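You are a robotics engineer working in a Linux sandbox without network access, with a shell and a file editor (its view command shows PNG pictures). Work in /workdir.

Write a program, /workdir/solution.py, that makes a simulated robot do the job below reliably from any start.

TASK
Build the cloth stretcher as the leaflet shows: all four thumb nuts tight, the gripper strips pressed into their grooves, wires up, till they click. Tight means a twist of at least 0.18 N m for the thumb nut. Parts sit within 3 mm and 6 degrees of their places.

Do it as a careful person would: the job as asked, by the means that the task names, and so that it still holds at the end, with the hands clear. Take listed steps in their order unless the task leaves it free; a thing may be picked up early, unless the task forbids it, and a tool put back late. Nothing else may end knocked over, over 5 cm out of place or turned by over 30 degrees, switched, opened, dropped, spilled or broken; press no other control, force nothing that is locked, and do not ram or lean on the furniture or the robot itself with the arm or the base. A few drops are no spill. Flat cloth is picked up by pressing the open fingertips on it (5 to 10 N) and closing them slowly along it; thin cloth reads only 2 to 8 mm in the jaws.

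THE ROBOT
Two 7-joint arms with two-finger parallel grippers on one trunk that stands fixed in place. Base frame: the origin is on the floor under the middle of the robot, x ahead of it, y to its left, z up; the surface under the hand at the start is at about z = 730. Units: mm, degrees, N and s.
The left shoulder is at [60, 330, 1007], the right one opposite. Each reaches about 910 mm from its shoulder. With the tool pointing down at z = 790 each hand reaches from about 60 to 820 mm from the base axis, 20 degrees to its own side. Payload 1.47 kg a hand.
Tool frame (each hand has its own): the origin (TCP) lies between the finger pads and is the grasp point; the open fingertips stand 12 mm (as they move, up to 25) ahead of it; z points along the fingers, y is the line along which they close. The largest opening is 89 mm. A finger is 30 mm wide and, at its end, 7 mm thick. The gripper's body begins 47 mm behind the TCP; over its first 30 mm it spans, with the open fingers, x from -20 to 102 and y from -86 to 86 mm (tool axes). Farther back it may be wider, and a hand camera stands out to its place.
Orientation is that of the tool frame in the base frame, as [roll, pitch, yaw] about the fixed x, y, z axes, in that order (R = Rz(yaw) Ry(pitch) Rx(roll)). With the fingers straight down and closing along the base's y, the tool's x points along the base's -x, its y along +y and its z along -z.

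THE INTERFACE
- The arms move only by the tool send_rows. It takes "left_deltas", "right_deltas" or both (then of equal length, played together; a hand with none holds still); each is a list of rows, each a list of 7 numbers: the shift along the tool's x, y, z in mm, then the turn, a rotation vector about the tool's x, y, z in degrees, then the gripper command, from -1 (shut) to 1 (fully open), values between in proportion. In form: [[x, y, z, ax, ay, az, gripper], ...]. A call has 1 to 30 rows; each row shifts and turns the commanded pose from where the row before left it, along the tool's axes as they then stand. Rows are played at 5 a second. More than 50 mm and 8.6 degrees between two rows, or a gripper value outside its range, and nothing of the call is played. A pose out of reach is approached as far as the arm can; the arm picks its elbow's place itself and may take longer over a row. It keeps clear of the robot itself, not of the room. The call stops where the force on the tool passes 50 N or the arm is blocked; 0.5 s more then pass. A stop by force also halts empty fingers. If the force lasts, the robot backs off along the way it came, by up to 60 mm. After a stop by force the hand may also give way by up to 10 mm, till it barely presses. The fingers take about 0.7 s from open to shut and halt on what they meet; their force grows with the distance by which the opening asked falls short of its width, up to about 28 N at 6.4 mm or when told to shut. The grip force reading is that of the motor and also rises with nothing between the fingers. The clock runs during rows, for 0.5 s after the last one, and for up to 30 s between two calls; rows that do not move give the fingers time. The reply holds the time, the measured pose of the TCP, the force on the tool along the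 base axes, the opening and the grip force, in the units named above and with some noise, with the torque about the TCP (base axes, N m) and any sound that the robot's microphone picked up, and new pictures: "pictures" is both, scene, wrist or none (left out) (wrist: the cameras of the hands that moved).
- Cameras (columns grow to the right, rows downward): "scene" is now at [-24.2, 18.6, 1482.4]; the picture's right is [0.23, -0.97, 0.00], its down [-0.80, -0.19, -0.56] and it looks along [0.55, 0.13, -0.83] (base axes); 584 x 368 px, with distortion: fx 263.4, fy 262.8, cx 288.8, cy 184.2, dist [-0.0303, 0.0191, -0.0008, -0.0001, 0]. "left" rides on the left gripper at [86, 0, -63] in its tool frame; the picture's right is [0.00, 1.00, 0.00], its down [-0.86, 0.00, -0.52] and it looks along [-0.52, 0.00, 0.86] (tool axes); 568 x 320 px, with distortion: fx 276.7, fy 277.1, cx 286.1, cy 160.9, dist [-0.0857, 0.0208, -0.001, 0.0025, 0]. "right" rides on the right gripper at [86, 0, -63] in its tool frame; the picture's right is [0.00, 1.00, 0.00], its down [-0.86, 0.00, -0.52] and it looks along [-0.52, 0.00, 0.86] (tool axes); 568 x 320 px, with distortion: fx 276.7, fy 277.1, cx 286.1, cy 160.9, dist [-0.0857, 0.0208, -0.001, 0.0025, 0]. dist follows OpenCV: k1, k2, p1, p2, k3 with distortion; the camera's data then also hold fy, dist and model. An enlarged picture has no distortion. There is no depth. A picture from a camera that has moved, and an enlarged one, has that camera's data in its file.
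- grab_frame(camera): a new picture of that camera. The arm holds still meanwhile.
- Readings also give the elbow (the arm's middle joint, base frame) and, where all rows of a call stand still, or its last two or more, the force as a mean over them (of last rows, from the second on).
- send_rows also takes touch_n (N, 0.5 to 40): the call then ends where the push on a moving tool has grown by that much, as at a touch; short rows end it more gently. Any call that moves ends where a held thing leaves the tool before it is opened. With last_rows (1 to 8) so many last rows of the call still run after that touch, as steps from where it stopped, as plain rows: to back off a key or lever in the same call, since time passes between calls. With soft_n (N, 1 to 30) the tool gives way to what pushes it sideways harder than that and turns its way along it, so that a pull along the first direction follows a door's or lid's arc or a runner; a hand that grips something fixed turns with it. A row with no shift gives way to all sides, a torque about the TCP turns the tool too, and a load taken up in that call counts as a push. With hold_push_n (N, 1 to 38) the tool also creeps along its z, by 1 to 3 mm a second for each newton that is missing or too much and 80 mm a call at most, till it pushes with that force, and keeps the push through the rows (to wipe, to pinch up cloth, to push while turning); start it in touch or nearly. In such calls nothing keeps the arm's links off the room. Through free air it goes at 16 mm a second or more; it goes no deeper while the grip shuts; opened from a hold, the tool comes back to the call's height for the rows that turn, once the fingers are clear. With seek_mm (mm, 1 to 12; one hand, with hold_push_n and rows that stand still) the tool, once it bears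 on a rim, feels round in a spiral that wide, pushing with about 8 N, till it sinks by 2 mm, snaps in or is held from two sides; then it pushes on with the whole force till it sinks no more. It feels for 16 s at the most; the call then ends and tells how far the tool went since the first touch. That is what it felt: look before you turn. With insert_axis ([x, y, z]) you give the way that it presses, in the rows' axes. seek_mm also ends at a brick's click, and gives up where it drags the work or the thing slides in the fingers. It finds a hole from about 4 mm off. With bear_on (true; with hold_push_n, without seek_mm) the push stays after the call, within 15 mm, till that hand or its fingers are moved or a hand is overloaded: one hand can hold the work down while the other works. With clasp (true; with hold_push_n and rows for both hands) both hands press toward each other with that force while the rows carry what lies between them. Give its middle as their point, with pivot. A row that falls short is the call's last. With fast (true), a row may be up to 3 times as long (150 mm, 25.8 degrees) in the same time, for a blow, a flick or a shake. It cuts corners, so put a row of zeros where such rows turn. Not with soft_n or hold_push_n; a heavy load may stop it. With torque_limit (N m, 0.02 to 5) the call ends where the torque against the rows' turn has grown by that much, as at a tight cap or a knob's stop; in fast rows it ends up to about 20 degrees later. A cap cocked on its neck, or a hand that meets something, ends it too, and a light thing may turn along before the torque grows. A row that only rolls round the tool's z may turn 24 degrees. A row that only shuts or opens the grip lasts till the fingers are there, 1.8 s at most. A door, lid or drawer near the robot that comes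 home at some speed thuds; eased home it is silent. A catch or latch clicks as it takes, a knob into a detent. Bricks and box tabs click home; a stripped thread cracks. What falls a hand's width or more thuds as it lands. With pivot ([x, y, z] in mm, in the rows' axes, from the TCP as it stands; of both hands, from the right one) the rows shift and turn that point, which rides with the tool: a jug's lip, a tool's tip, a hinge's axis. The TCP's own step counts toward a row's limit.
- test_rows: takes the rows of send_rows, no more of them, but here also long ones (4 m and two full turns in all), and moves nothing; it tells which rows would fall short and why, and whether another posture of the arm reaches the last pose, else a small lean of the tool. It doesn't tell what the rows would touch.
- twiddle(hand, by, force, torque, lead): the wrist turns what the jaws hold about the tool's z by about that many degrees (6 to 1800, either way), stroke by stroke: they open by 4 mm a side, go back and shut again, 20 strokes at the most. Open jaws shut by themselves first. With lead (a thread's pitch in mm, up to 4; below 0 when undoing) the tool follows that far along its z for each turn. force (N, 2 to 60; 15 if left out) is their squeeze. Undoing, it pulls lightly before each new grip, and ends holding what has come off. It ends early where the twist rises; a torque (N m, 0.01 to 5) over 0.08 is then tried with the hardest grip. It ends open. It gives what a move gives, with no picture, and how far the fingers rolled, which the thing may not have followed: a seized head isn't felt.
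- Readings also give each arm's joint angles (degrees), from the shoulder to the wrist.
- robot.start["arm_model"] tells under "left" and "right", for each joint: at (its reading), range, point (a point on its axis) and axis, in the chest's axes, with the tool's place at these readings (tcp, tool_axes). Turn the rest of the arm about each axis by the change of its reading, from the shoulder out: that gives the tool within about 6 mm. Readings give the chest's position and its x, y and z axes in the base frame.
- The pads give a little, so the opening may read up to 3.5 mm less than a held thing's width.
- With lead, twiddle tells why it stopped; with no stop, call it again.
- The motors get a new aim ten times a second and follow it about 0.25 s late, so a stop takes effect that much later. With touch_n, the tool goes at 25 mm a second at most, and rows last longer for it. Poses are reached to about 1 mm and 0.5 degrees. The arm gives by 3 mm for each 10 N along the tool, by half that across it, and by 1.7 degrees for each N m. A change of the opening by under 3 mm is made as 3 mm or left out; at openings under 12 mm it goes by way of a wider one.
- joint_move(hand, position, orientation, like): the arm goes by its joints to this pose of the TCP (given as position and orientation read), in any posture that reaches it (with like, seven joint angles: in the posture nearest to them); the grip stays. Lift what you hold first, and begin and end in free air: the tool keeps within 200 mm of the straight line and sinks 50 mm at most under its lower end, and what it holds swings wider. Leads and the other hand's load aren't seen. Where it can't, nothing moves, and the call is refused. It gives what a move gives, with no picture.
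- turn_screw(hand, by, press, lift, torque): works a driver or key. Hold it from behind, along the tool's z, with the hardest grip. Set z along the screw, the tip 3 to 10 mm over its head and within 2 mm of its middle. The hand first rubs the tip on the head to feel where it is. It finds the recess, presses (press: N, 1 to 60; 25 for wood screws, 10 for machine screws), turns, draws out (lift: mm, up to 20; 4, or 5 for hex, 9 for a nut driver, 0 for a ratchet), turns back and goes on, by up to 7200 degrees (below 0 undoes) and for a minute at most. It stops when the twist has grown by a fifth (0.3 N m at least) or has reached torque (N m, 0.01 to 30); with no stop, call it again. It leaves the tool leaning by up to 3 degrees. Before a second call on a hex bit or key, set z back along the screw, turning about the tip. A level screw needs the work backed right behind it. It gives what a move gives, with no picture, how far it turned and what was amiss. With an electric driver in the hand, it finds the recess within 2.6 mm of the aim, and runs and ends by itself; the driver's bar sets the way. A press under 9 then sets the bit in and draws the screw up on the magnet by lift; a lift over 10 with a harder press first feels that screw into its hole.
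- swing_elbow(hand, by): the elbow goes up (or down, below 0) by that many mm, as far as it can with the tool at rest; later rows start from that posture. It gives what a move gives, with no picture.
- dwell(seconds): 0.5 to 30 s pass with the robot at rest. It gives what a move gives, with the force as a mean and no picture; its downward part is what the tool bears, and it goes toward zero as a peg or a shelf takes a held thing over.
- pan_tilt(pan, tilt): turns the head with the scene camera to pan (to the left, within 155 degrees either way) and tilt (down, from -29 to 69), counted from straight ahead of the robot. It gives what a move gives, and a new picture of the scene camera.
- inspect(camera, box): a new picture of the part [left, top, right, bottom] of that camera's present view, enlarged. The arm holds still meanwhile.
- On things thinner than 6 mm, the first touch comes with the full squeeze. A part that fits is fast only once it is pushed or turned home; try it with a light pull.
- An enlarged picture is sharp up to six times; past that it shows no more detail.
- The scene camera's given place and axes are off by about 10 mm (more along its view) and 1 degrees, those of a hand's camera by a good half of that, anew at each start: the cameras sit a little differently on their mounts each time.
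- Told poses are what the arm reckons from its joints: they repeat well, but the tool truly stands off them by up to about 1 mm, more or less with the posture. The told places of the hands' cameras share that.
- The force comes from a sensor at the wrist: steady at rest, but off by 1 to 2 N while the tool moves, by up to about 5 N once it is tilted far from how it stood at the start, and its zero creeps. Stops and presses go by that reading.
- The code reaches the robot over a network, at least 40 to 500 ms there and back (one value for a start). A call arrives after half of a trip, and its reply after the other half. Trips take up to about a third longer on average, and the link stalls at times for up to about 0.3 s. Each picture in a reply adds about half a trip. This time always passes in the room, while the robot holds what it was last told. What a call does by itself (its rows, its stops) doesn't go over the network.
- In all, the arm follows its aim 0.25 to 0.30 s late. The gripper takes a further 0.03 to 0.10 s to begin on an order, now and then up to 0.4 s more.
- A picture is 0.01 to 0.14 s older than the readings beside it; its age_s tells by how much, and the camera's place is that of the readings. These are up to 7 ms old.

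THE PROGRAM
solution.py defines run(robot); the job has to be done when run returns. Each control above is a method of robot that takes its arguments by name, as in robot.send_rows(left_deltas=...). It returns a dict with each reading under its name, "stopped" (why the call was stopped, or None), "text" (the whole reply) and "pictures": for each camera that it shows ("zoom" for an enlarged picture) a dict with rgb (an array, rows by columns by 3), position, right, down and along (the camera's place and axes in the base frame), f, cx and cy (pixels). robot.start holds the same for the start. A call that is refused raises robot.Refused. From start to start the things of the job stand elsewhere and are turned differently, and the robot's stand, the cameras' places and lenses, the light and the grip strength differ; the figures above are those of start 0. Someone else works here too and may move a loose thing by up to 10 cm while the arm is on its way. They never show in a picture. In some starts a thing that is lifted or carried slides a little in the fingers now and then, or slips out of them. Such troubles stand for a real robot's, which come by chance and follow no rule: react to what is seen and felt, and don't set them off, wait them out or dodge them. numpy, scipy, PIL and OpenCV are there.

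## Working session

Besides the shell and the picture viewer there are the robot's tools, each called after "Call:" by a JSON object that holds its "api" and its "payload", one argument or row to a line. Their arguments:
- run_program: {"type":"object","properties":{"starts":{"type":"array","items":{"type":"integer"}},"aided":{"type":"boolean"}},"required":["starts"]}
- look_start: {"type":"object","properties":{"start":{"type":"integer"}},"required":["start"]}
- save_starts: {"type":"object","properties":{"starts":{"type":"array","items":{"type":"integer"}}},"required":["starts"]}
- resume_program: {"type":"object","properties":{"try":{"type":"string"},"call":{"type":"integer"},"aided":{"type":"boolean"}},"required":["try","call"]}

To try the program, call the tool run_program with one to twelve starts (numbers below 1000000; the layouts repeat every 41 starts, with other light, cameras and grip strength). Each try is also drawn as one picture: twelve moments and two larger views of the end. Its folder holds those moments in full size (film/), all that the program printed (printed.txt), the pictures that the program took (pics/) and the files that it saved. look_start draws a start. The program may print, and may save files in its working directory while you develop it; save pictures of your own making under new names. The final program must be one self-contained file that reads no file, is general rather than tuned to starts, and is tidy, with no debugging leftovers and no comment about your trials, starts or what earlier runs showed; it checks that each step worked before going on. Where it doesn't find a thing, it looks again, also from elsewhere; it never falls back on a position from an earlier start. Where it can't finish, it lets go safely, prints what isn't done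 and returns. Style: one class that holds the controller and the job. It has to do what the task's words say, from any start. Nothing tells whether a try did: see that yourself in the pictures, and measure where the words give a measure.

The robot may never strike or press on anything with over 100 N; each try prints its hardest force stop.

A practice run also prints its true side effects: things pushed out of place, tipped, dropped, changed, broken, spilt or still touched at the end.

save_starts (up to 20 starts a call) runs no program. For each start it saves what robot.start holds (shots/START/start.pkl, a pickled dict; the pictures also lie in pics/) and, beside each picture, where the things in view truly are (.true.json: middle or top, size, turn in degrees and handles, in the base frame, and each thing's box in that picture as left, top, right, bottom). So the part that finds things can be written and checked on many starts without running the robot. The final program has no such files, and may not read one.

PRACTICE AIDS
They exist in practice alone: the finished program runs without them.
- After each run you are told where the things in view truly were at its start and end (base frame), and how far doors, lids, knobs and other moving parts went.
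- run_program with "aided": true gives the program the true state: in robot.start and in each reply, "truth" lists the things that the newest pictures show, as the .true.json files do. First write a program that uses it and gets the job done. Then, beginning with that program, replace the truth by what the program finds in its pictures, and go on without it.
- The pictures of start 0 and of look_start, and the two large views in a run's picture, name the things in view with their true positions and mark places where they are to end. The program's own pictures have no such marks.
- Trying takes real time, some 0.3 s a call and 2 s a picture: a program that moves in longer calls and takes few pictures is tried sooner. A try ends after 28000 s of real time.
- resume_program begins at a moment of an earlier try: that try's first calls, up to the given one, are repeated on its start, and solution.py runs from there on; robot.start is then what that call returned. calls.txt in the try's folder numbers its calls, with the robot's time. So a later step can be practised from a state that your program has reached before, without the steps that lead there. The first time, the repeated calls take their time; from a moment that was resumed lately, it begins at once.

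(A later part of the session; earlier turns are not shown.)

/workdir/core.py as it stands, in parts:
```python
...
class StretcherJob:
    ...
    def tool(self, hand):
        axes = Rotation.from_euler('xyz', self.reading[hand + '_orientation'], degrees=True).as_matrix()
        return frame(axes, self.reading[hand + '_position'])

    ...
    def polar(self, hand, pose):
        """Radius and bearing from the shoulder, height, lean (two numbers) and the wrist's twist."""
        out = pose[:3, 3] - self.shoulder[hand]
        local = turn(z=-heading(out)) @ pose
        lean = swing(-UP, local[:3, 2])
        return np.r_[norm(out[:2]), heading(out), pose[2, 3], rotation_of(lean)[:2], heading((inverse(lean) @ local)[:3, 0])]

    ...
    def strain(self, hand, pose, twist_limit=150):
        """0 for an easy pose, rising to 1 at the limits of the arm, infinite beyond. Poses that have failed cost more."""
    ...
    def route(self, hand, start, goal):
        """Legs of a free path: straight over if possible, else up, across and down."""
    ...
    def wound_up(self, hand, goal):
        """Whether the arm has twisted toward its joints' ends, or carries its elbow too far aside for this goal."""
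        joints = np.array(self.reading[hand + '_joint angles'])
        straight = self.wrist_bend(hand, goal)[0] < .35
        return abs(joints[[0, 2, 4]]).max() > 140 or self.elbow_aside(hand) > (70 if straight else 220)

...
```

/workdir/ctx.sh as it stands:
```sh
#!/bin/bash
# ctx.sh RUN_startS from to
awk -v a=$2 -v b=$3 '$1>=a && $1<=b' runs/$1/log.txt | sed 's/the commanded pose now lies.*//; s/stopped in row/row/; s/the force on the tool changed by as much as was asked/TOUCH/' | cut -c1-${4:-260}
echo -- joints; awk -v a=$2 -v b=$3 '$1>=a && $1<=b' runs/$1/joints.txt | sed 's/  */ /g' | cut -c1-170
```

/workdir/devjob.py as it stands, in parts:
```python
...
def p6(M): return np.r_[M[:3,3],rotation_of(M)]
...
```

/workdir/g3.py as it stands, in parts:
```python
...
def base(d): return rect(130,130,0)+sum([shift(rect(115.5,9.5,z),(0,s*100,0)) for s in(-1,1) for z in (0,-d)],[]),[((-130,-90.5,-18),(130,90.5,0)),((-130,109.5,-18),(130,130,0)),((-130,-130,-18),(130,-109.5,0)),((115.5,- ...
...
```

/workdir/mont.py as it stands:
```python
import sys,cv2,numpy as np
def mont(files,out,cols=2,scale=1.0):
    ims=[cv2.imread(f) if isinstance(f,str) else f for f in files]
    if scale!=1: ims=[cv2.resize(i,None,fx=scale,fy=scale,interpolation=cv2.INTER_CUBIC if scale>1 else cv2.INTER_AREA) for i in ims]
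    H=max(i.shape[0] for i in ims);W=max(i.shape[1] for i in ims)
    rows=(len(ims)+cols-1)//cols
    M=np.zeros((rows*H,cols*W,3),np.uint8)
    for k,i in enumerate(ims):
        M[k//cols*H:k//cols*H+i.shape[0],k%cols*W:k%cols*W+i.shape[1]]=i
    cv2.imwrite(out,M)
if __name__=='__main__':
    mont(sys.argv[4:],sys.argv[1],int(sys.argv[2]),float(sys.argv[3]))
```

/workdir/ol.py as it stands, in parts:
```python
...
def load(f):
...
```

Call:
{"api": "run_program", "payload": {
  "starts": [20,21,22,23,24,25,26,27,28,29]
}}

```text
start 20: the program ran to its end; ended at 1650 s after 834 calls; force stops 0; side effects: none; picture: runs/035_start20/film.png
truly, at the start (base frame, mm): side cheek middle [652.0, -88.0, 788.0], turned 0.0 degrees; side cheek middle [652.0, -142.0, 788.0], turned 0.0 degrees; brace middle [652.0, 261.0, 756.0], turned 0.0 degrees; cross rail middle [772.0, 418.0, 747.0], turned -90.0 degrees; cross rail middle [697.0, 418.0, 747.0], turned -90.0 degrees; side rail middle [622.0, 418.0, 747.0], turned -90.0 degrees; side rail middle [518.0, 507.0, 747.0], turned 101.0 degrees; thumb nut middle [736.0, -321.0, 745.0], turned 83.0 degrees; thumb nut middle [586.0, -400.0, 737.0], turned 153.0 degrees; thumb nut middle [811.0, -122.0, 745.0], turned 170.0 degrees; thumb nut middle [723.0, -412.0, 737.0], turned 41.0 degrees; gripper strip middle [740.0, -198.0, 746.0], turned 0.0 degrees; gripper strip middle [740.0, -248.0, 746.0], turned 0.0 degrees; gripper strip middle [490.0, -86.0, 746.0], turned -96.0 degrees; gripper strip middle [564.0, -248.0, 746.0], turned 0.0 degrees; yellow t-shirt middle [666.0, -760.0, 732.0], its own corners (two of the hem, then the upper outer ends) [[483.0, -895.0, 732.0], [484.0,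 -626.0, 735.0], [753.0, -551.0, 733.0], [753.0, -969.0, 733.0]], the middle of its top edge [826.0, -760.0, 732.0], 100% lying open
truly, at the end (base frame, mm): side cheek middle [658.0, -13.0, 796.0], turned 0.0 degrees; side cheek middle [660.0, 186.0, 796.0], turned 0.0 degrees; brace middle [659.0, 87.0, 775.0], turned -90.0 degrees; cross rail middle [759.0, 87.0, 825.0], turned -90.0 degrees; cross rail middle [559.0, 88.0, 825.0], turned 89.0 degrees; side rail middle [660.0, 187.0, 825.0], turned 180.0 degrees; side rail middle [658.0, -14.0, 825.0], turned 179.0 degrees; thumb nut middle [558.0, -13.0, 841.0], turned 77.0 degrees; thumb nut middle [758.0, -14.0, 841.0], turned 95.0 degrees; thumb nut middle [560.0, 187.0, 841.0], turned 17.0 degrees; thumb nut middle [760.0, 186.0, 841.0], turned -25.0 degrees; gripper strip middle [660.0, 187.0, 837.0], turned 0.0 degrees; gripper strip middle [759.0, 87.0, 837.0], turned 90.0 degrees; gripper strip middle [559.0, 88.0, 837.0], turned 89.0 degrees; gripper strip middle [658.0, -14.0, 837.0], turned -1.0 degrees
The stretcher is built.

start 21: the program ran to its end; ended at 1670 s after 848 calls; force stops 0; side effects: none; picture: runs/035_start21/film.png
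truly, at the start (base frame, mm): side cheek middle [552.0, -138.0, 788.0], turned 0.0 degrees; side cheek middle [552.0, -192.0, 788.0], turned 0.0 degrees; brace middle [505.0, 209.0, 756.0], turned -177.0 degrees; cross rail middle [752.0, 363.0, 746.0], turned 4.0 degrees; cross rail middle [597.0, 368.0, 747.0], turned -90.0 degrees; side rail middle [479.0, 421.0, 747.0], turned 80.0 degrees; side rail middle [374.0, 428.0, 746.0], turned 93.0 degrees; thumb nut middle [858.0, -247.0, 737.0], turned 51.0 degrees; thumb nut middle [367.0, -152.0, 741.0], turned 66.0 degrees; thumb nut middle [666.0, -371.0, 745.0], turned 156.0 degrees; thumb nut middle [687.0, -451.0, 737.0], turned -66.0 degrees; gripper strip middle [640.0, -248.0, 746.0], turned 0.0 degrees; gripper strip middle [640.0, -298.0, 746.0], turned 0.0 degrees; gripper strip middle [446.0, -398.0, 746.0], turned -82.0 degrees; gripper strip middle [456.0, -301.0, 746.0], turned 0.0 degrees; stretcher base middle [562.0, 40.0, 747.0], turned -90.0 degrees
truly, at the end (base frame, mm): side cheek middle [547.0, -63.0, 796.0], turned -4.0 degrees; side cheek middle [560.0, 137.0, 796.0], turned -4.0 degrees; brace middle [553.0, 37.0, 775.0], turned 86.0 degrees; cross rail middle [653.0, 30.0, 825.0], turned -94.0 degrees; cross rail middle [454.0, 43.0, 825.0], turned 86.0 degrees; side rail middle [560.0, 136.0, 825.0], turned -4.0 degrees; side rail middle [547.0, -63.0, 825.0], turned 176.0 degrees; thumb nut middle [447.0, -56.0, 841.0], turned -173.0 degrees; thumb nut middle [660.0, 130.0, 841.0], turned -10.0 degrees; thumb nut middle [647.0, -69.0, 841.0], turned -115.0 degrees; thumb nut middle [460.0, 143.0, 841.0], turned 22.0 degrees; gripper strip middle [454.0, 43.0, 837.0], turned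 86.0 degrees; gripper strip middle [653.0, 30.0, 837.0], turned 86.0 degrees; gripper strip middle [560.0, 136.0, 837.0], turned -4.0 degrees; gripper strip middle [547.0, -63.0, 837.0], turned -4.0 degrees
The stretcher is built.

start 22: the program ran to its end; ended at 1579 s after 803 calls; force stops 0; side effects: none; picture: runs/035_start22/film.png
truly, at the start (base frame, mm): side cheek middle [502.0, -138.0, 788.0], turned 0.0 degrees; side cheek middle [502.0, -192.0, 788.0], turned 0.0 degrees; brace middle [502.0, 211.0, 756.0], turned 0.0 degrees; cross rail middle [699.0, 373.0, 745.0], turned 133.0 degrees; cross rail middle [547.0, 368.0, 747.0], turned -90.0 degrees; side rail middle [472.0, 368.0, 747.0], turned -90.0 degrees; side rail middle [360.0, 446.0, 747.0], turned 76.0 degrees; thumb nut middle [330.0, -349.0, 745.0], turned -49.0 degrees; thumb nut middle [624.0, -387.0, 745.0], turned 116.0 degrees; thumb nut middle [514.0, -471.0, 737.0], turned 169.0 degrees; thumb nut middle [718.0, -445.0, 737.0], turned -20.0 degrees; gripper strip middle [590.0, -248.0, 746.0], turned 0.0 degrees; gripper strip middle [590.0, -298.0, 746.0], turned 0.0 degrees; gripper strip middle [397.0, -280.0, 746.0], turned 23.0 degrees; gripper strip middle [800.0, -277.0, 738.0], turned 145.0 degrees; stretcher base middle [512.0, 40.0, 747.0], turned -90.0 degrees
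truly, at the end (base frame, mm): side cheek middle [513.0, 139.0, 796.0], turned 0.0 degrees; side cheek middle [513.0, -61.0, 796.0], turned 0.0 degrees; brace middle [513.0, 39.0, 775.0], turned -90.0 degrees; cross rail middle [413.0, 39.0, 825.0], turned 90.0 degrees; cross rail middle [613.0, 38.0, 825.0], turned -90.0 degrees; side rail middle [513.0, 139.0, 825.0], turned 180.0 degrees; side rail middle [513.0, -61.0, 825.0], turned 0.0 degrees; thumb nut middle [613.0, -61.0, 841.0], turned 34.0 degrees; thumb nut middle [413.0, -61.0, 841.0], turned -150.0 degrees; thumb nut middle [413.0, 139.0, 841.0], turned -85.0 degrees; thumb nut middle [613.0, 138.0, 841.0], turned -50.0 degrees; gripper strip middle [413.0, 39.0, 837.0], turned 90.0 degrees; gripper strip middle [513.0, 139.0, 837.0], turned 0.0 degrees; gripper strip middle [513.0, -61.0, 837.0], turned 0.0 degrees; gripper strip middle [613.0, 38.0, 837.0], turned -90.0 degrees; yellow t-shirt middle [515.0, -810.0, 732.0], its own corners (two of the hem, then the upper outer ends) [[333.0, -945.0, 732.0], [333.0, -676.0, 735.0], [603.0, -601.0, 733.0], [603.0, -1019.0, 733.0]], the middle of its top edge [676.0, -810.0, 732.0], 100% lying open
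The stretcher is built.

start 23: the program ran to its end; ended at 1643 s after 769 calls; force stops 0; side effects: none; picture: runs/035_start23/film.png
truly, at the start (base frame, mm): side cheek middle [502.0, -88.0, 788.0], turned 0.0 degrees; side cheek middle [502.0, -142.0, 788.0], turned 0.0 degrees; brace middle [502.0, 261.0, 756.0], turned 0.0 degrees; cross rail middle [662.0, 444.0, 747.0], turned -75.0 degrees; cross rail middle [547.0, 418.0, 747.0], turned -90.0 degrees; side rail middle [472.0, 418.0, 747.0], turned -90.0 degrees; side rail middle [397.0, 418.0, 747.0], turned -90.0 degrees; thumb nut middle [661.0, -329.0, 745.0], turned -46.0 degrees; thumb nut middle [400.0, -358.0, 745.0], turned -175.0 degrees; thumb nut middle [608.0, -301.0, 745.0], turned -75.0 degrees; thumb nut middle [795.0, -264.0, 737.0], turned -173.0 degrees; gripper strip middle [590.0, -198.0, 746.0], turned 0.0 degrees; gripper strip middle [590.0, -248.0, 746.0], turned 0.0 degrees; gripper strip middle [421.0, -221.0, 746.0], turned 29.0 degrees; gripper strip middle [343.0, -351.0, 746.0], turned 88.0 degrees; stretcher base middle [512.0, 90.0, 747.0], turned -90.0 degrees
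truly, at the end (base frame, mm): side cheek middle [512.0, 188.0, 796.0], turned 0.0 degrees; side cheek middle [512.0, -11.0, 796.0], turned 0.0 degrees; brace middle [512.0, 88.0, 775.0], turned -90.0 degrees; cross rail middle [412.0, 88.0, 825.0], turned 90.0 degrees; cross rail middle [612.0, 88.0, 825.0], turned 90.0 degrees; side rail middle [513.0, -12.0, 825.0], turned -180.0 degrees; side rail middle [512.0, 189.0, 825.0], turned -180.0 degrees; thumb nut middle [612.0, -11.0, 841.0], turned -39.0 degrees; thumb nut middle [412.0, -12.0, 841.0], turned -142.0 degrees; thumb nut middle [412.0, 188.0, 841.0], turned -131.0 degrees; thumb nut middle [612.0, 188.0, 841.0], turned 154.0 degrees; gripper strip middle [412.0, 88.0, 837.0], turned 90.0 degrees; gripper strip middle [612.0, 88.0, 837.0], turned 90.0 degrees; gripper strip middle [513.0, -12.0, 837.0], turned -180.0 degrees; gripper strip middle [512.0, 189.0, 837.0], turned 0.0 degrees; yellow t-shirt middle [515.0, -760.0, 732.0], its own corners (two of the hem, then the upper outer ends) [[333.0, -895.0, 732.0], [333.0, -626.0, 735.0], [603.0, -551.0, 733.0], [603.0, -969.0, 733.0]], the middle of its top edge [676.0, -760.0, 732.0], 100% lying open
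The stretcher is built.

start 24: the program ran to its end; ended at 9011 s after 3945 calls; force stops 0; side effects: gf strip4 on the floor; picture: runs/035_start24/film.png
truly, at the start (base frame, mm): side cheek middle [502.0, -88.0, 788.0], turned 0.0 degrees; side cheek middle [502.0, -142.0, 788.0], turned 0.0 degrees; brace middle [502.0, 261.0, 756.0], turned 0.0 degrees; cross rail middle [705.0, 446.0, 745.0], turned -56.0 degrees; cross rail middle [547.0, 418.0, 747.0], turned -90.0 degrees; side rail middle [472.0, 418.0, 747.0], turned -90.0 degrees; side rail middle [397.0, 418.0, 747.0], turned -90.0 degrees; thumb nut middle [354.0, -75.0, 745.0], turned 31.0 degrees; thumb nut middle [647.0, -153.0, 745.0], turned -75.0 degrees; thumb nut middle [457.0, -438.0, 737.0], turned 78.0 degrees; thumb nut middle [658.0, -76.0, 745.0], turned -4.0 degrees; gripper strip middle [590.0, -198.0, 746.0], turned 0.0 degrees; gripper strip middle [590.0, -248.0, 746.0], turned 0.0 degrees; gripper strip middle [526.0, -335.0, 746.0], turned -63.0 degrees; gripper strip middle [309.0, -295.0, 738.0], turned 92.0 degrees; stretcher base middle [512.0, 90.0, 747.0], turned -90.0 degrees
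truly, at the end (base frame, mm): side cheek middle [513.0, 186.0, 796.0], turned -2.0 degrees; side cheek middle [506.0, -13.0, 796.0], turned -2.0 degrees; brace middle [510.0, 86.0, 775.0], turned -92.0 degrees; cross rail middle [409.0, 90.0, 825.0], turned -92.0 degrees; cross rail middle [610.0, 83.0, 825.0], turned -92.0 degrees; side rail middle [513.0, 187.0, 825.0], turned 178.0 degrees; side rail middle [506.0, -14.0, 825.0], turned 178.0 degrees; thumb nut middle [613.0, 183.0, 841.0], turned 76.0 degrees; thumb nut middle [406.0, -10.0, 841.0], turned 36.0 degrees; thumb nut middle [413.0, 190.0, 841.0], turned -128.0 degrees; thumb nut middle [606.0, -17.0, 841.0], turned -66.0 degrees; gripper strip middle [409.0, 90.0, 837.0], turned 88.0 degrees; gripper strip middle [506.0, -14.0, 837.0], turned -2.0 degrees; gripper strip middle [610.0, 83.0, 837.0], turned 88.0 degrees; gripper strip middle [360.0, -323.0, 8.0], turned 95.0 degrees; yellow t-shirt middle [515.0, -760.0, 732.0], its own corners (two of the hem, then the upper outer ends) [[333.0, -895.0, 732.0], [333.0, -626.0, 735.0], [603.0, -551.0, 733.0], [603.0, -969.0, 733.0]], the middle of its top edge [676.0, -760.0, 732.0], 100% lying open
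Stopped: no strip lies where one was seen.
Not done: 1 x strip.

start 25: the program ran to its end; ended at 1759 s after 880 calls; force stops 0; side effects: none; picture: runs/035_start25/film.png
truly, at the start (base frame, mm): side cheek middle [552.0, -138.0, 788.0], turned 0.0 degrees; side cheek middle [552.0, -192.0, 788.0], turned 0.0 degrees; brace middle [552.0, 211.0, 756.0], turned 0.0 degrees; cross rail middle [695.0, 442.0, 747.0], turned 102.0 degrees; cross rail middle [597.0, 368.0, 747.0], turned -90.0 degrees; side rail middle [522.0, 368.0, 747.0], turned -90.0 degrees; side rail middle [393.0, 442.0, 747.0], turned -90.0 degrees; thumb nut middle [367.0, -204.0, 739.0], turned -147.0 degrees; thumb nut middle [796.0, -219.0, 737.0], turned 144.0 degrees; thumb nut middle [609.0, -382.0, 745.0], turned -66.0 degrees; thumb nut middle [492.0, -333.0, 745.0], turned 9.0 degrees; gripper strip middle [640.0, -248.0, 746.0], turned 0.0 degrees; gripper strip middle [640.0, -298.0, 746.0], turned 0.0 degrees; gripper strip middle [485.0, -453.0, 743.0], turned -60.0 degrees; gripper strip middle [391.0, -323.0, 746.0], turned -91.0 degrees; stretcher base middle [562.0, 40.0, 747.0], turned -90.0 degrees
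truly, at the end (base frame, mm): side cheek middle [562.0, -58.0, 796.0], turned 1.0 degrees; side cheek middle [557.0, 141.0, 796.0], turned 1.0 degrees; brace middle [560.0, 41.0, 775.0], turned -89.0 degrees; cross rail middle [660.0, 44.0, 825.0], turned 91.0 degrees; cross rail middle [460.0, 39.0, 825.0], turned -89.0 degrees; side rail middle [557.0, 142.0, 825.0], turned -179.0 degrees; side rail middle [562.0, -58.0, 825.0], turned -179.0 degrees; thumb nut middle [462.0, -60.0, 841.0], turned 166.0 degrees; thumb nut middle [657.0, 143.0, 841.0], turned -111.0 degrees; thumb nut middle [458.0, 139.0, 841.0], turned 17.0 degrees; thumb nut middle [662.0, -56.0, 841.0], turned 18.0 degrees; gripper strip middle [460.0, 39.0, 837.0], turned 91.0 degrees; gripper strip middle [557.0, 142.0, 837.0], turned 1.0 degrees; gripper strip middle [660.0, 44.0, 837.0], turned 91.0 degrees; gripper strip middle [562.0, -58.0, 837.0], turned -179.0 degrees
The stretcher is built.

start 26: the program ran to its end; ended at 1849 s after 890 calls; force stops 0; side effects: none; picture: runs/035_start26/film.png
truly, at the start (base frame, mm): side cheek middle [552.0, 12.0, 788.0], turned 0.0 degrees; side cheek middle [552.0, -42.0, 788.0], turned 0.0 degrees; brace middle [552.0, 361.0, 756.0], turned 0.0 degrees; cross rail middle [672.0, 518.0, 747.0], turned -90.0 degrees; cross rail middle [597.0, 518.0, 747.0], turned -90.0 degrees; side rail middle [522.0, 518.0, 747.0], turned -90.0 degrees; side rail middle [433.0, 573.0, 747.0], turned -100.0 degrees; thumb nut middle [422.0, -259.0, 745.0], turned -132.0 degrees; thumb nut middle [526.0, -312.0, 737.0], turned 149.0 degrees; thumb nut middle [447.0, -84.0, 745.0], turned -95.0 degrees; thumb nut middle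 [495.0, -200.0, 745.0], turned 162.0 degrees; gripper strip middle [640.0, -98.0, 746.0], turned 0.0 degrees; gripper strip middle [656.0, -160.0, 746.0], turned -4.0 degrees; gripper strip middle [380.0, 86.0, 746.0], turned 86.0 degrees; gripper strip middle [844.0, -162.0, 738.0], turned -75.0 degrees; stretcher base middle [562.0, 190.0, 747.0], turned -90.0 degrees
truly, at the end (base frame, mm): side cheek middle [559.0, 287.0, 796.0], turned -1.0 degrees; side cheek middle [554.0, 87.0, 796.0], turned -1.0 degrees; brace middle [557.0, 187.0, 775.0], turned 89.0 degrees; cross rail middle [457.0, 190.0, 825.0], turned -91.0 degrees; cross rail middle [657.0, 185.0, 825.0], turned -92.0 degrees; side rail middle [560.0, 288.0, 825.0], turned 179.0 degrees; side rail middle [554.0, 88.0, 825.0], turned 179.0 degrees; thumb nut middle [659.0, 285.0, 841.0], turned -128.0 degrees; thumb nut middle [654.0, 85.0, 841.0], turned 159.0 degrees; thumb nut middle [459.0, 290.0, 841.0], turned -156.0 degrees; thumb nut middle [454.0, 90.0, 841.0], turned -176.0 degrees; gripper strip middle [457.0, 190.0, 837.0], turned 89.0 degrees; gripper strip middle [554.0, 88.0, 837.0], turned -1.0 degrees; gripper strip middle [560.0, 288.0, 837.0], turned 179.0 degrees; gripper strip middle [844.0, -162.0, 738.0], turned -75.0 degrees; yellow t-shirt middle [565.0, -660.0, 732.0], its own corners (two of the hem, then the upper outer ends) [[383.0, -795.0, 732.0], [383.0, -526.0, 735.0], [653.0, -451.0, 733.0], [653.0, -869.0, 733.0]], the middle of its top edge [726.0, -660.0, 732.0], 100% lying open
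Stopped: there is no way to take the strip to its place.
Not done: 1 x strip.

start 27: the program ran to its end; ended at 2014 s after 927 calls; force stops 0; side effects: none; picture: runs/035_start27/film.png
truly, at the start (base frame, mm): side cheek middle [502.0, -38.0, 788.0], turned 0.0 degrees; side cheek middle [502.0, -92.0, 788.0], turned 0.0 degrees; brace middle [502.0, 311.0, 756.0], turned 0.0 degrees; cross rail middle [695.0, 468.0, 746.0], turned 157.0 degrees; cross rail middle [547.0, 468.0, 747.0], turned -90.0 degrees; side rail middle [472.0, 468.0, 747.0], turned -90.0 degrees; side rail middle [380.0, 566.0, 747.0], turned -97.0 degrees; thumb nut middle [645.0, -41.0, 745.0], turned 100.0 degrees; thumb nut middle [381.0, -189.0, 745.0], turned 56.0 degrees; thumb nut middle [343.0, -109.0, 745.0], turned -3.0 degrees; thumb nut middle [517.0, -244.0, 745.0], turned -158.0 degrees; gripper strip middle [590.0, -148.0, 746.0], turned 0.0 degrees; gripper strip middle [590.0, -198.0, 746.0], turned 0.0 degrees; gripper strip middle [557.0, -375.0, 738.0], turned 161.0 degrees; gripper strip middle [318.0, 55.0, 743.0], turned 100.0 degrees; stretcher base middle [512.0, 140.0, 747.0], turned -90.0 degrees
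truly, at the end (base frame, mm): side cheek middle [512.0, 239.0, 796.0], turned 0.0 degrees; side cheek middle [513.0, 39.0, 796.0], turned 0.0 degrees; brace middle [513.0, 140.0, 775.0], turned 90.0 degrees; cross rail middle [413.0, 140.0, 825.0], turned 90.0 degrees; cross rail middle [613.0, 140.0, 825.0], turned -90.0 degrees; side rail middle [513.0, 39.0, 825.0], turned 180.0 degrees; side rail middle [513.0, 240.0, 825.0], turned -180.0 degrees; thumb nut middle [412.0, 239.0, 841.0], turned -148.0 degrees; thumb nut middle [413.0, 39.0, 841.0], turned 31.0 degrees; thumb nut middle [612.0, 240.0, 841.0], turned 89.0 degrees; thumb nut middle [613.0, 39.0, 841.0], turned 166.0 degrees; gripper strip middle [413.0, 140.0, 837.0], turned 90.0 degrees; gripper strip middle [513.0, 39.0, 837.0], turned 0.0 degrees; gripper strip middle [613.0, 140.0, 837.0], turned -90.0 degrees; gripper strip middle [513.0, 240.0, 837.0], turned -180.0 degrees; yellow t-shirt middle [516.0, -710.0, 732.0], its own corners (two of the hem, then the upper outer ends) [[333.0, -845.0, 732.0], [334.0, -576.0, 735.0], [603.0, -501.0, 733.0], [603.0, -919.0, 733.0]], the middle of its top edge [676.0, -710.0, 732.0], 100% lying open
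The stretcher is built.

start 28: the program ran to its end; ended at 225 s after 179 calls; force stops 1, the hardest at 50 N; side effects: gf base tipped; gf base on the floor; picture: runs/035_start28/film.png
truly, at the start (base frame, mm): side cheek middle [552.0, -88.0, 788.0], turned 0.0 degrees; side cheek middle [552.0, -142.0, 788.0], turned 0.0 degrees; brace middle [472.0, 261.0, 756.0], turned 8.0 degrees; cross rail middle [739.0, 486.0, 745.0], turned -102.0 degrees; cross rail middle [597.0, 418.0, 747.0], turned -90.0 degrees; side rail middle [529.0, 500.0, 747.0], turned 81.0 degrees; side rail middle [396.0, 452.0, 747.0], turned -87.0 degrees; thumb nut middle [479.0, -311.0, 745.0], turned -120.0 degrees; thumb nut middle [394.0, -148.0, 745.0], turned -43.0 degrees; thumb nut middle [593.0, -366.0, 742.0], turned -4.0 degrees; thumb nut middle [610.0, -413.0, 737.0], turned 79.0 degrees; gripper strip middle [611.0, -191.0, 746.0], turned 169.0 degrees; gripper strip middle [645.0, -277.0, 746.0], turned -144.0 degrees; gripper strip middle [488.0, -409.0, 738.0], turned -180.0 degrees; gripper strip middle [464.0, -248.0, 746.0], turned 0.0 degrees; stretcher base middle [562.0, 90.0, 747.0], turned -90.0 degrees
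truly, at the end (base frame, mm): side cheek middle [177.0, 24.0, 87.0], turned 114.0 degrees; side cheek middle [552.0, -142.0, 788.0], turned 0.0 degrees; brace middle [465.0, 280.0, 756.0], turned 6.0 degrees; cross rail middle [739.0, 486.0, 745.0], turned -102.0 degrees; cross rail middle [597.0, 419.0, 747.0], turned -90.0 degrees; side rail middle [529.0, 500.0, 747.0], turned 81.0 degrees; side rail middle [396.0, 452.0, 747.0], turned -87.0 degrees; thumb nut middle [479.0, -311.0, 745.0], turned -120.0 degrees; thumb nut middle [394.0, -148.0, 745.0], turned -43.0 degrees; thumb nut middle [593.0, -366.0, 742.0], turned -4.0 degrees; thumb nut middle [610.0, -413.0, 737.0], turned 79.0 degrees; gripper strip middle [611.0, -191.0, 746.0], turned 169.0 degrees; gripper strip middle [645.0, -277.0, 746.0], turned -144.0 degrees; gripper strip middle [488.0, -409.0, 738.0], turned -180.0 degrees; gripper strip middle [464.0, -248.0, 746.0], turned 0.0 degrees
Stopped: the base does not show where it was.
Not done: 2 x cheek, 1 x brace, 2 x cross rail, 2 x side rail, 4 x nut, 4 x strip.

start 29: the program ran to its end; ended at 1805 s after 889 calls; force stops 0; side effects: none; picture: runs/035_start29/film.png
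truly, at the start (base frame, mm): side cheek middle [602.0, 12.0, 788.0], turned 0.0 degrees; side cheek middle [602.0, -42.0, 788.0], turned 0.0 degrees; brace middle [602.0, 361.0, 756.0], turned 0.0 degrees; cross rail middle [766.0, 572.0, 747.0], turned -84.0 degrees; cross rail middle [647.0, 518.0, 747.0], turned -90.0 degrees; side rail middle [572.0, 518.0, 747.0], turned -90.0 degrees; side rail middle [475.0, 564.0, 747.0], turned 106.0 degrees; thumb nut middle [459.0, -49.0, 745.0], turned 91.0 degrees; thumb nut middle [802.0, -113.0, 737.0], turned 159.0 degrees; thumb nut middle [417.0, -113.0, 740.0], turned 120.0 degrees; thumb nut middle [646.0, -205.0, 745.0], turned -152.0 degrees; gripper strip middle [690.0, -98.0, 746.0], turned 0.0 degrees; gripper strip middle [690.0, -148.0, 746.0], turned 0.0 degrees; gripper strip middle [526.0, -335.0, 738.0], turned -27.0 degrees; gripper strip middle [537.0, -157.0, 746.0], turned 171.0 degrees; stretcher base middle [612.0, 190.0, 747.0], turned -90.0 degrees
truly, at the end (base frame, mm): side cheek middle [612.0, 289.0, 796.0], turned 0.0 degrees; side cheek middle [611.0, 88.0, 796.0], turned 0.0 degrees; brace middle [612.0, 189.0, 775.0], turned 90.0 degrees; cross rail middle [712.0, 188.0, 825.0], turned -90.0 degrees; cross rail middle [511.0, 189.0, 825.0], turned -90.0 degrees; side rail middle [612.0, 88.0, 825.0], turned 180.0 degrees; side rail middle [612.0, 288.0, 825.0], turned 0.0 degrees; thumb nut middle [712.0, 288.0, 841.0], turned 90.0 degrees; thumb nut middle [711.0, 88.0, 841.0], turned -82.0 degrees; thumb nut middle [511.0, 89.0, 841.0], turned -109.0 degrees; thumb nut middle [512.0, 289.0, 841.0], turned -107.0 degrees; gripper strip middle [612.0, 88.0, 837.0], turned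 0.0 degrees; gripper strip middle [712.0, 188.0, 837.0], turned -90.0 degrees; gripper strip middle [612.0, 288.0, 837.0], turned 0.0 degrees; gripper strip middle [511.0, 189.0, 837.0], turned -90.0 degrees
The stretcher is built.
```

```bash
cd /workdir; ./ctx.sh 035_start28 44 125 230 | head -70
```

```text
49 t84 identify {kind=nut pose=[ 592.65 -361.12  737.01   50.74    4.21   -1.81] tint=0.98} {share=0.87 count=199} tilt 50.91
49 t84 stock 9.57 ch[555 -90]0.93 ch[ 558 -144]0.93 si[395 450]0.98 si[528 500]0.98 cr[597 418]0.97 cr[742 490]0.96 br[473 259]0.94 st[ 493 -412]0.97 st[ 468 -251]0.96 st[ 652 -279]0.93 st[ 616 -193]0.91 nu[ 398 -151]1.00 nu[ 486 
49 t84 room cpu 0.25
49 t84 ADD cheek cpu 16.09 real 86.93
50 t90 UNWIND right (-20.50 -33.50 -27.30 135.10 -15.30 75.80 15.00)
58 t103 identify {kind=cheek pose=[553.62 -90.06 736.55  -0.01  -0.     0.42] tint=0.99} {share=0.87 count=561} tilt 0.01
58 t103 take cheek right {tool=[ 26.    0.   59.9 180.   -0.   -0. ] cost=0.33} 32.00 1.10 [0. 0. 0.]
59 t108 UNWIND left (-13.00 -35.60 -33.00 134.80 -19.10 77.00 18.50)
65 t117 seize {share=0.83 count=117} 0.96
70 t124 feel {share=0.69 count=67} moved [ 0.01 -0.03 -0.01 -0.04 0.01 -0.04]
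70 t124 taken w 17.90
72 t129 UNWIND right (7.90 41.10 30.60 87.00 -23.10 58.40 44.20)
77 t144 TROUBLE the right hand does not reach its goal
78 t145 way_down cpu 0.22
78 t145 way_down cpu 0.22
78 t145 put_down right [403.97  11.91 736.3    0.01   0.    90.5 ]
80 t148 feel {share=0.58 count=67} moved [-0.11 0. 0.03 0. 0.04 0.01]
81 t150  > send_rows {} stops so far: 1, the hardest at 50 N | row 2 (right hand): the force on the tool passed its limit at 50 N (the readings are from after the stop); the commanded pose is now the measured one
82 t152  > send_rows {'touch_n': 3} stops so far: 1, the hardest at 50 N | row 3 (right hand): TOUCH; 
83 t154  > send_rows {} stops so far: 1, the hardest at 50 N
84 t156  > send_rows {} stops so far: 1, the hardest at 50 N
85 t160  > send_rows {'fast': True} heard: thud, thud | stops so far: 1, the hardest at 50 N
86 t161  > send_rows {'fast': True} stops so far: 1, the hardest at 50 N
86 t161 UNWIND right (-84.40 -32.50 23.60 135.60 12.80 74.70 -12.40)
87 t162  > send_rows {} stops so far: 1, the hardest at 50 N
88 t164  > joint_move {'hand': 'right', 'position': [249.28022399584523, -600.2201746153673, 1018.3900760352419], 'like': [-55, -15, 0, 125, 0, 70, 0]} stops so far: 1, the hardest at 50 N
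89 t165  > send_rows {} stops so far: 1, the hardest at 50 N
97 t165 TROUBLE the base does not show where it was
98 t171  > send_rows {} stops so far: 1, the hardest at 50 N
99 t172  > send_rows {} stops so far: 1, the hardest at 50 N
107 t172 TROUBLE the base does not show where it was
108 t177  > send_rows {} stops so far: 1, the hardest at 50 N
109 t179  > send_rows {} stops so far: 1, the hardest at 50 N
117 t179 TROUBLE the base does not show where it was
118 t184  > send_rows {} stops so far: 1, the hardest at 50 N
119 t185  > send_rows {} stops so far: 1, the hardest at 50 N
-- joints
46 right [ -22.6 15.3 5.9 125.4 48.2 39.6 -110.4] 1275.8 [512.71 -8.18 837.63 28.26 -14.23 63.33] 15 [0.4 0.52]
48 right [ 4.8 36.4 -12.1 87. 7.7 68. -4.3] 1212.0 [573.55 -4.46 836.57 0.23 10.36 -0.43] 24 [0.92 0. ]
50 right [-20.5 -33.5 -27.3 135.1 -15.3 75.8 15. ] 1276.8 [ 330. -55. 1018.39 0. 0. 0. ] 90 [ 0.96 -0. ]
55 left [ -1.5 21.9 35.9 106.1 20.5 38.8 -69.3] 1263.0 [617.82 -37.01 942.08 -23.39 -20.9 -48.18] 41 [ 0.53 -0.45]
57 left [ 31.2 17.4 2.3 104.2 7.2 48. 110.7] 1270.9 [590.79 -35.13 929.29 -5.74 -10.95 117.01] 1 [ 0.73 -0.11]
59 left [-13. -35.6 -33. 134.8 -19.1 77. 18.5] 1271.0 [ 330. 55. 1018.39 0. 0. -0. ] 113 [ 0.96 -0. ]
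64 right [ -3.1 30.2 32.6 101. -19.6 54.2 37.3] 1238.0 [572.38 24.79 851.45 -0.01 -0. -24.38] 63 [ 0.79 -0. ]
79 right [ -7.1 33.1 57.9 118.2 -37.5 49. -17.2] 1237.0 [503.46 46.93 816.09 0.03 0.04 43.54] 125 [0.66 0. ]
86 right [-84.4 -32.5 23.6 135.6 12.8 74.7 -12.4] 1280.1 [ 330. -55. 1018.39 0. 0. 0. ] 76 [ 0.96 -0. ]
```

View /workdir/runs/035_start28/film.png

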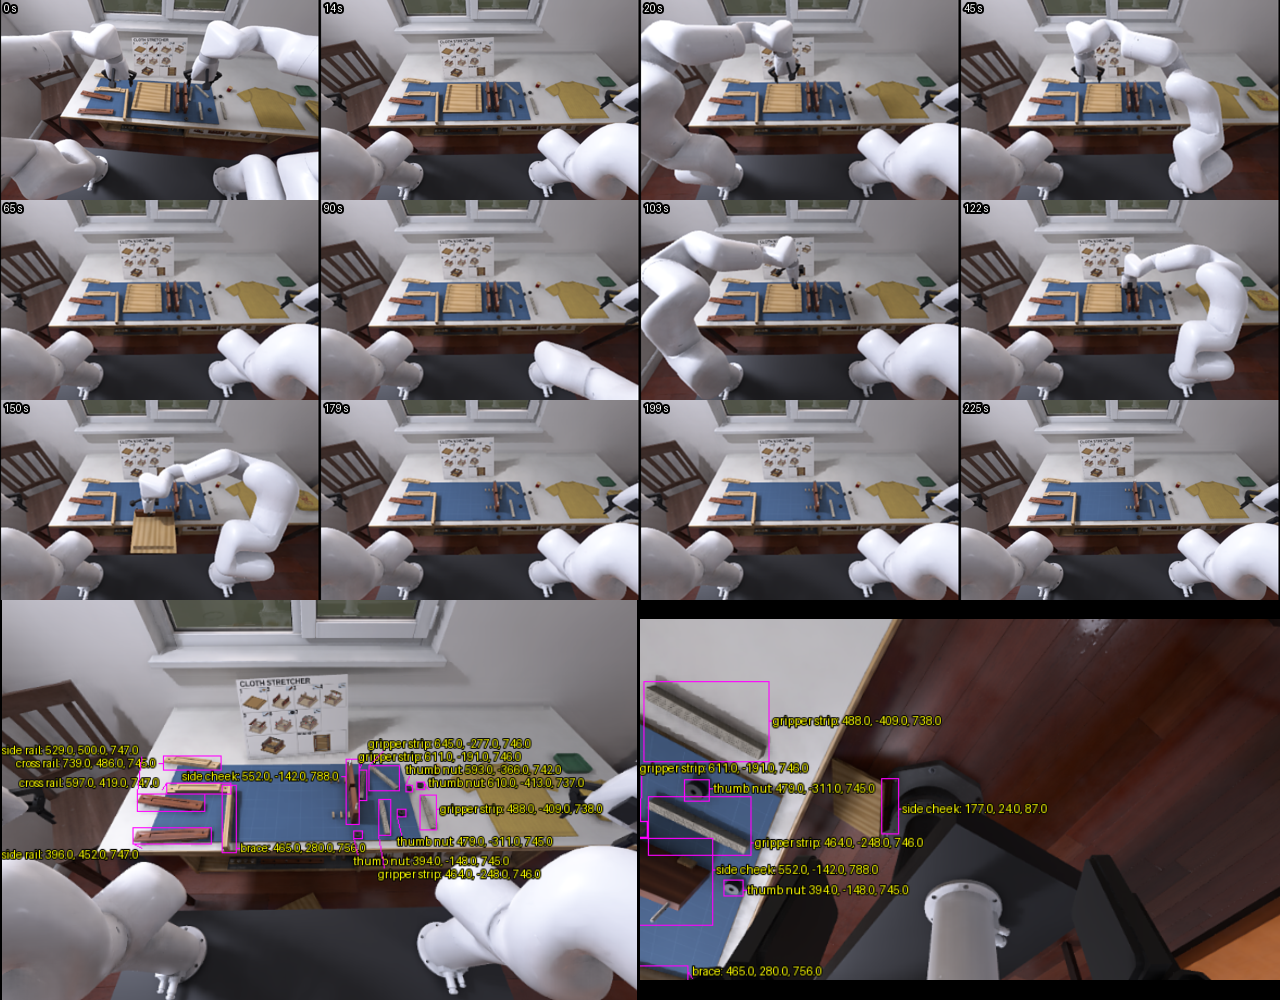

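```bash
cd /workdir; sed -n 66,86p runs/035_start28/calls.txt; awk '$1>=66 && $1<=86' runs/035_start28/res.txt; ls runs/035_start28/film runs/035_start28/st; cat > t34.py <<'E'
from ol import *
j,V=load('runs/035_start28/st/0070_feel.pkl')
j2,_=load('runs/035_start28/st/0077_travel.pkl')
h,goal=j2.failed
print('base',p6(j.base.pose),'tool',p6(j.tool(h)),j.reading['right_joint angles'],'goal',p6(goal),j.polar(h,goal),j.strain(h,goal))
print('after',p6(j2.tool(h)),j2.reading['right_joint angles'],j2.reading['right_elbow'],j2.reading['text'][-600:])
for jj,g in ((j,goal),(j2,goal)):
    legs=jj.route(h,jj.aim[h],g)
    print(jj.wound_up(h,g))
    if legs:
        for leg in legs: print(len(leg),jj.polar(h,leg[0]),jj.polar(h,leg[-1]))
    else: print(None)
E
python3 t34.py
```

```text
66 118.8 s send_rows
67 121.0 s send_rows
68 122.3 s send_rows
69 124.4 s send_rows
70 124.7 s grab_frame
71 127.4 s send_rows
72 128.7 s send_rows
73 131.0 s send_rows
74 134.2 s joint_move
75 136.1 s send_rows
76 142.2 s send_rows
77 143.5 s send_rows
78 144.6 s send_rows
79 148.5 s send_rows
80 148.8 s grab_frame
81 150.3 s send_rows
82 151.7 s send_rows
83 153.8 s send_rows
84 156.1 s send_rows
85 159.8 s send_rows
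86 161.1 s send_rows
66.00 0.00 0.32 -0.16 -0.41 0.24 0.16 0.05 -0.10 0.20 0.10 -0.02 -0.01 0.00
67.00 0.00 0.35 -0.30 -0.31 0.24 0.06 0.05 -0.20 0.20 0.20 -0.04 -0.02 0.00
68.00 0.00 -0.16 0.10 0.00 0.05 0.03 0.03 -0.70 1.00 0.80 0.05 -0.02 0.00
69.00 0.00 -0.55 0.12 -0.43 -0.04 0.01 0.02 -0.20 0.20 -1.70 0.02 -0.05 -0.02
71.00 1.00 -0.40 1.58 6.13 -0.14 0.09 -0.12 -5.70 -2.20 10.10 -0.09 0.15 -0.20
72.00 1.00 -0.30 1.48 6.13 -0.04 0.09 -0.02 -4.50 -1.20 9.10 -0.06 0.14 0.03
73.00 0.00 0.90 -2.90 -12.09 -0.10 -0.10 0.10 10.40 3.50 -21.30 0.13 -0.29 0.17
75.00 0.00 -1.60 -0.20 -1.40 0.00 0.00 0.00 10.50 3.20 -20.90 0.15 -0.27 0.16
76.00 1.00 2.50 3.48 11.73 0.36 -0.60 -0.11 2.20 -0.90 2.50 -0.08 -0.06 0.06
77.00 1.00 3.90 1.18 5.83 0.26 -0.81 -0.21 4.00 1.10 5.10 0.05 -0.17 0.06
78.00 0.00 -0.46 -0.55 0.32 0.02 -0.11 0.00 0.00 -0.10 0.00 0.00 0.01 0.00
79.00 1.00 0.36 -0.26 -1.59 0.30 -0.15 -0.56 6.00 2.60 0.30 0.19 -0.13 -0.62
83.00 0.00 -5.81 0.40 -7.27 -0.01 -1.43 0.42 -8.80 -0.30 -25.20 0.01 0.03 0.60
84.00 0.00 7.63 0.57 -8.45 -0.37 1.65 1.52 -3.00 0.00 -25.50 -0.01 0.11 0.69
85.00 1.00 13.22 -3.58 -9.49 0.34 -0.13 1.20 -1.80 0.80 -26.90 -0.03 0.11 0.67
86.00 1.00 -0.18 -0.08 -0.19 -0.36 -0.01 -0.10 -0.30 -0.20 -0.20 0.02 -0.04 0.00
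runs/035_start28/film:
00_0s.png
01_14s.png
02_20s.png
03_45s.png
04_65s.png
05_90s.png
06_103s.png
07_122s.png
08_150s.png
09_179s.png
10_199s.png
11_225s.png

runs/035_start28/st:
0045_stock.pkl
0049_add.pkl
0049_id.pkl
0049_room.pkl
0058_id.pkl
0070_feel.pkl
0077_travel.pkl
0080_feel.pkl
0097_base.pkl
0107_base.pkl
0117_base.pkl
0127_base.pkl
0137_base.pkl
0147_base.pkl
0157_base.pkl
0167_base.pkl
0177_base.pkl
0179_end.pkl
base [563.25  88.6  736.39   0.     0.     0.46] tool [578.4  -89.2  826.   179.9    0.16   0.16] [-2.8, 32.9, 32.3, 101.7, -21.9, 51.7, 39.1] goal [ 590.    -11.28  826.17 -179.96   -0.65    0.01] [618.4   31.01 826.17   0.04  -0.02 -30.6 ] 0.0
after [ 593.9   -10.1   832.   -179.69   -0.32   -1.25] [5.4, 42.2, 33.9, 87.0, -26.3, 58.1, 46.0] [285.1, -279.2, 1195.0] left_joint angles: [-54.1, -29.0, -0.8, 135.6, -0.2, 73.4, 0.1]
left_elbow: [2.9, 252.0, 1289.0]
right_position: [593.9, -10.1, 832.0]
right_orientation: [-179.7, -0.8, 0.2]
right_ft_force: [-3.9, -3.1, 26.4]
right_torque: [-0.19, 0.06, -0.05]
right_grip_width: 17.9
right_gripper_force: 27.5
right_joint angles: [5.4, 42.2, 33.9, 87.0, -26.3, 58.1, 46.0]
right_elbow: [285.1, -279.2, 1195.0]
right joints allow a turn about the tool's z of: [170.0, -240.0]
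chest position: [-0.6, -0.1, 1007.0]
chest axes: [[1.0, 0.0, 0.0006], [0.0, 1.0, 0.0001], [-0.0006, -0.0001, 1.0]]
head pan, tilt: [0.0, 52.1]
False
3 [571.87  24.88 826.45  -0.11  -0.04 -24.79] [571.87  24.88 851.45  -0.11  -0.04 -24.79]
6 [571.87  24.88 851.45  -0.11  -0.04 -24.79] [618.4   31.01 851.45   0.04  -0.02 -30.6 ]
3 [618.4   31.01 851.45   0.04  -0.02 -30.6 ] [618.4   31.01 826.17   0.04  -0.02 -30.6 ]
False
2 [622.35  30.92 832.    -0.15  -0.84 -30.72] [618.4   31.01 826.17   0.04  -0.02 -30.6 ]
```

```bash
cd /workdir; python3 mont.py /tmp/a.png 2 1 runs/035_start28/ov/0070_feel_0.jpg runs/035_start28/ov/0080_feel_0.jpg runs/035_start28/film/07_122s.png runs/035_start28/film/08_150s.png
```

```text
(no output)
```

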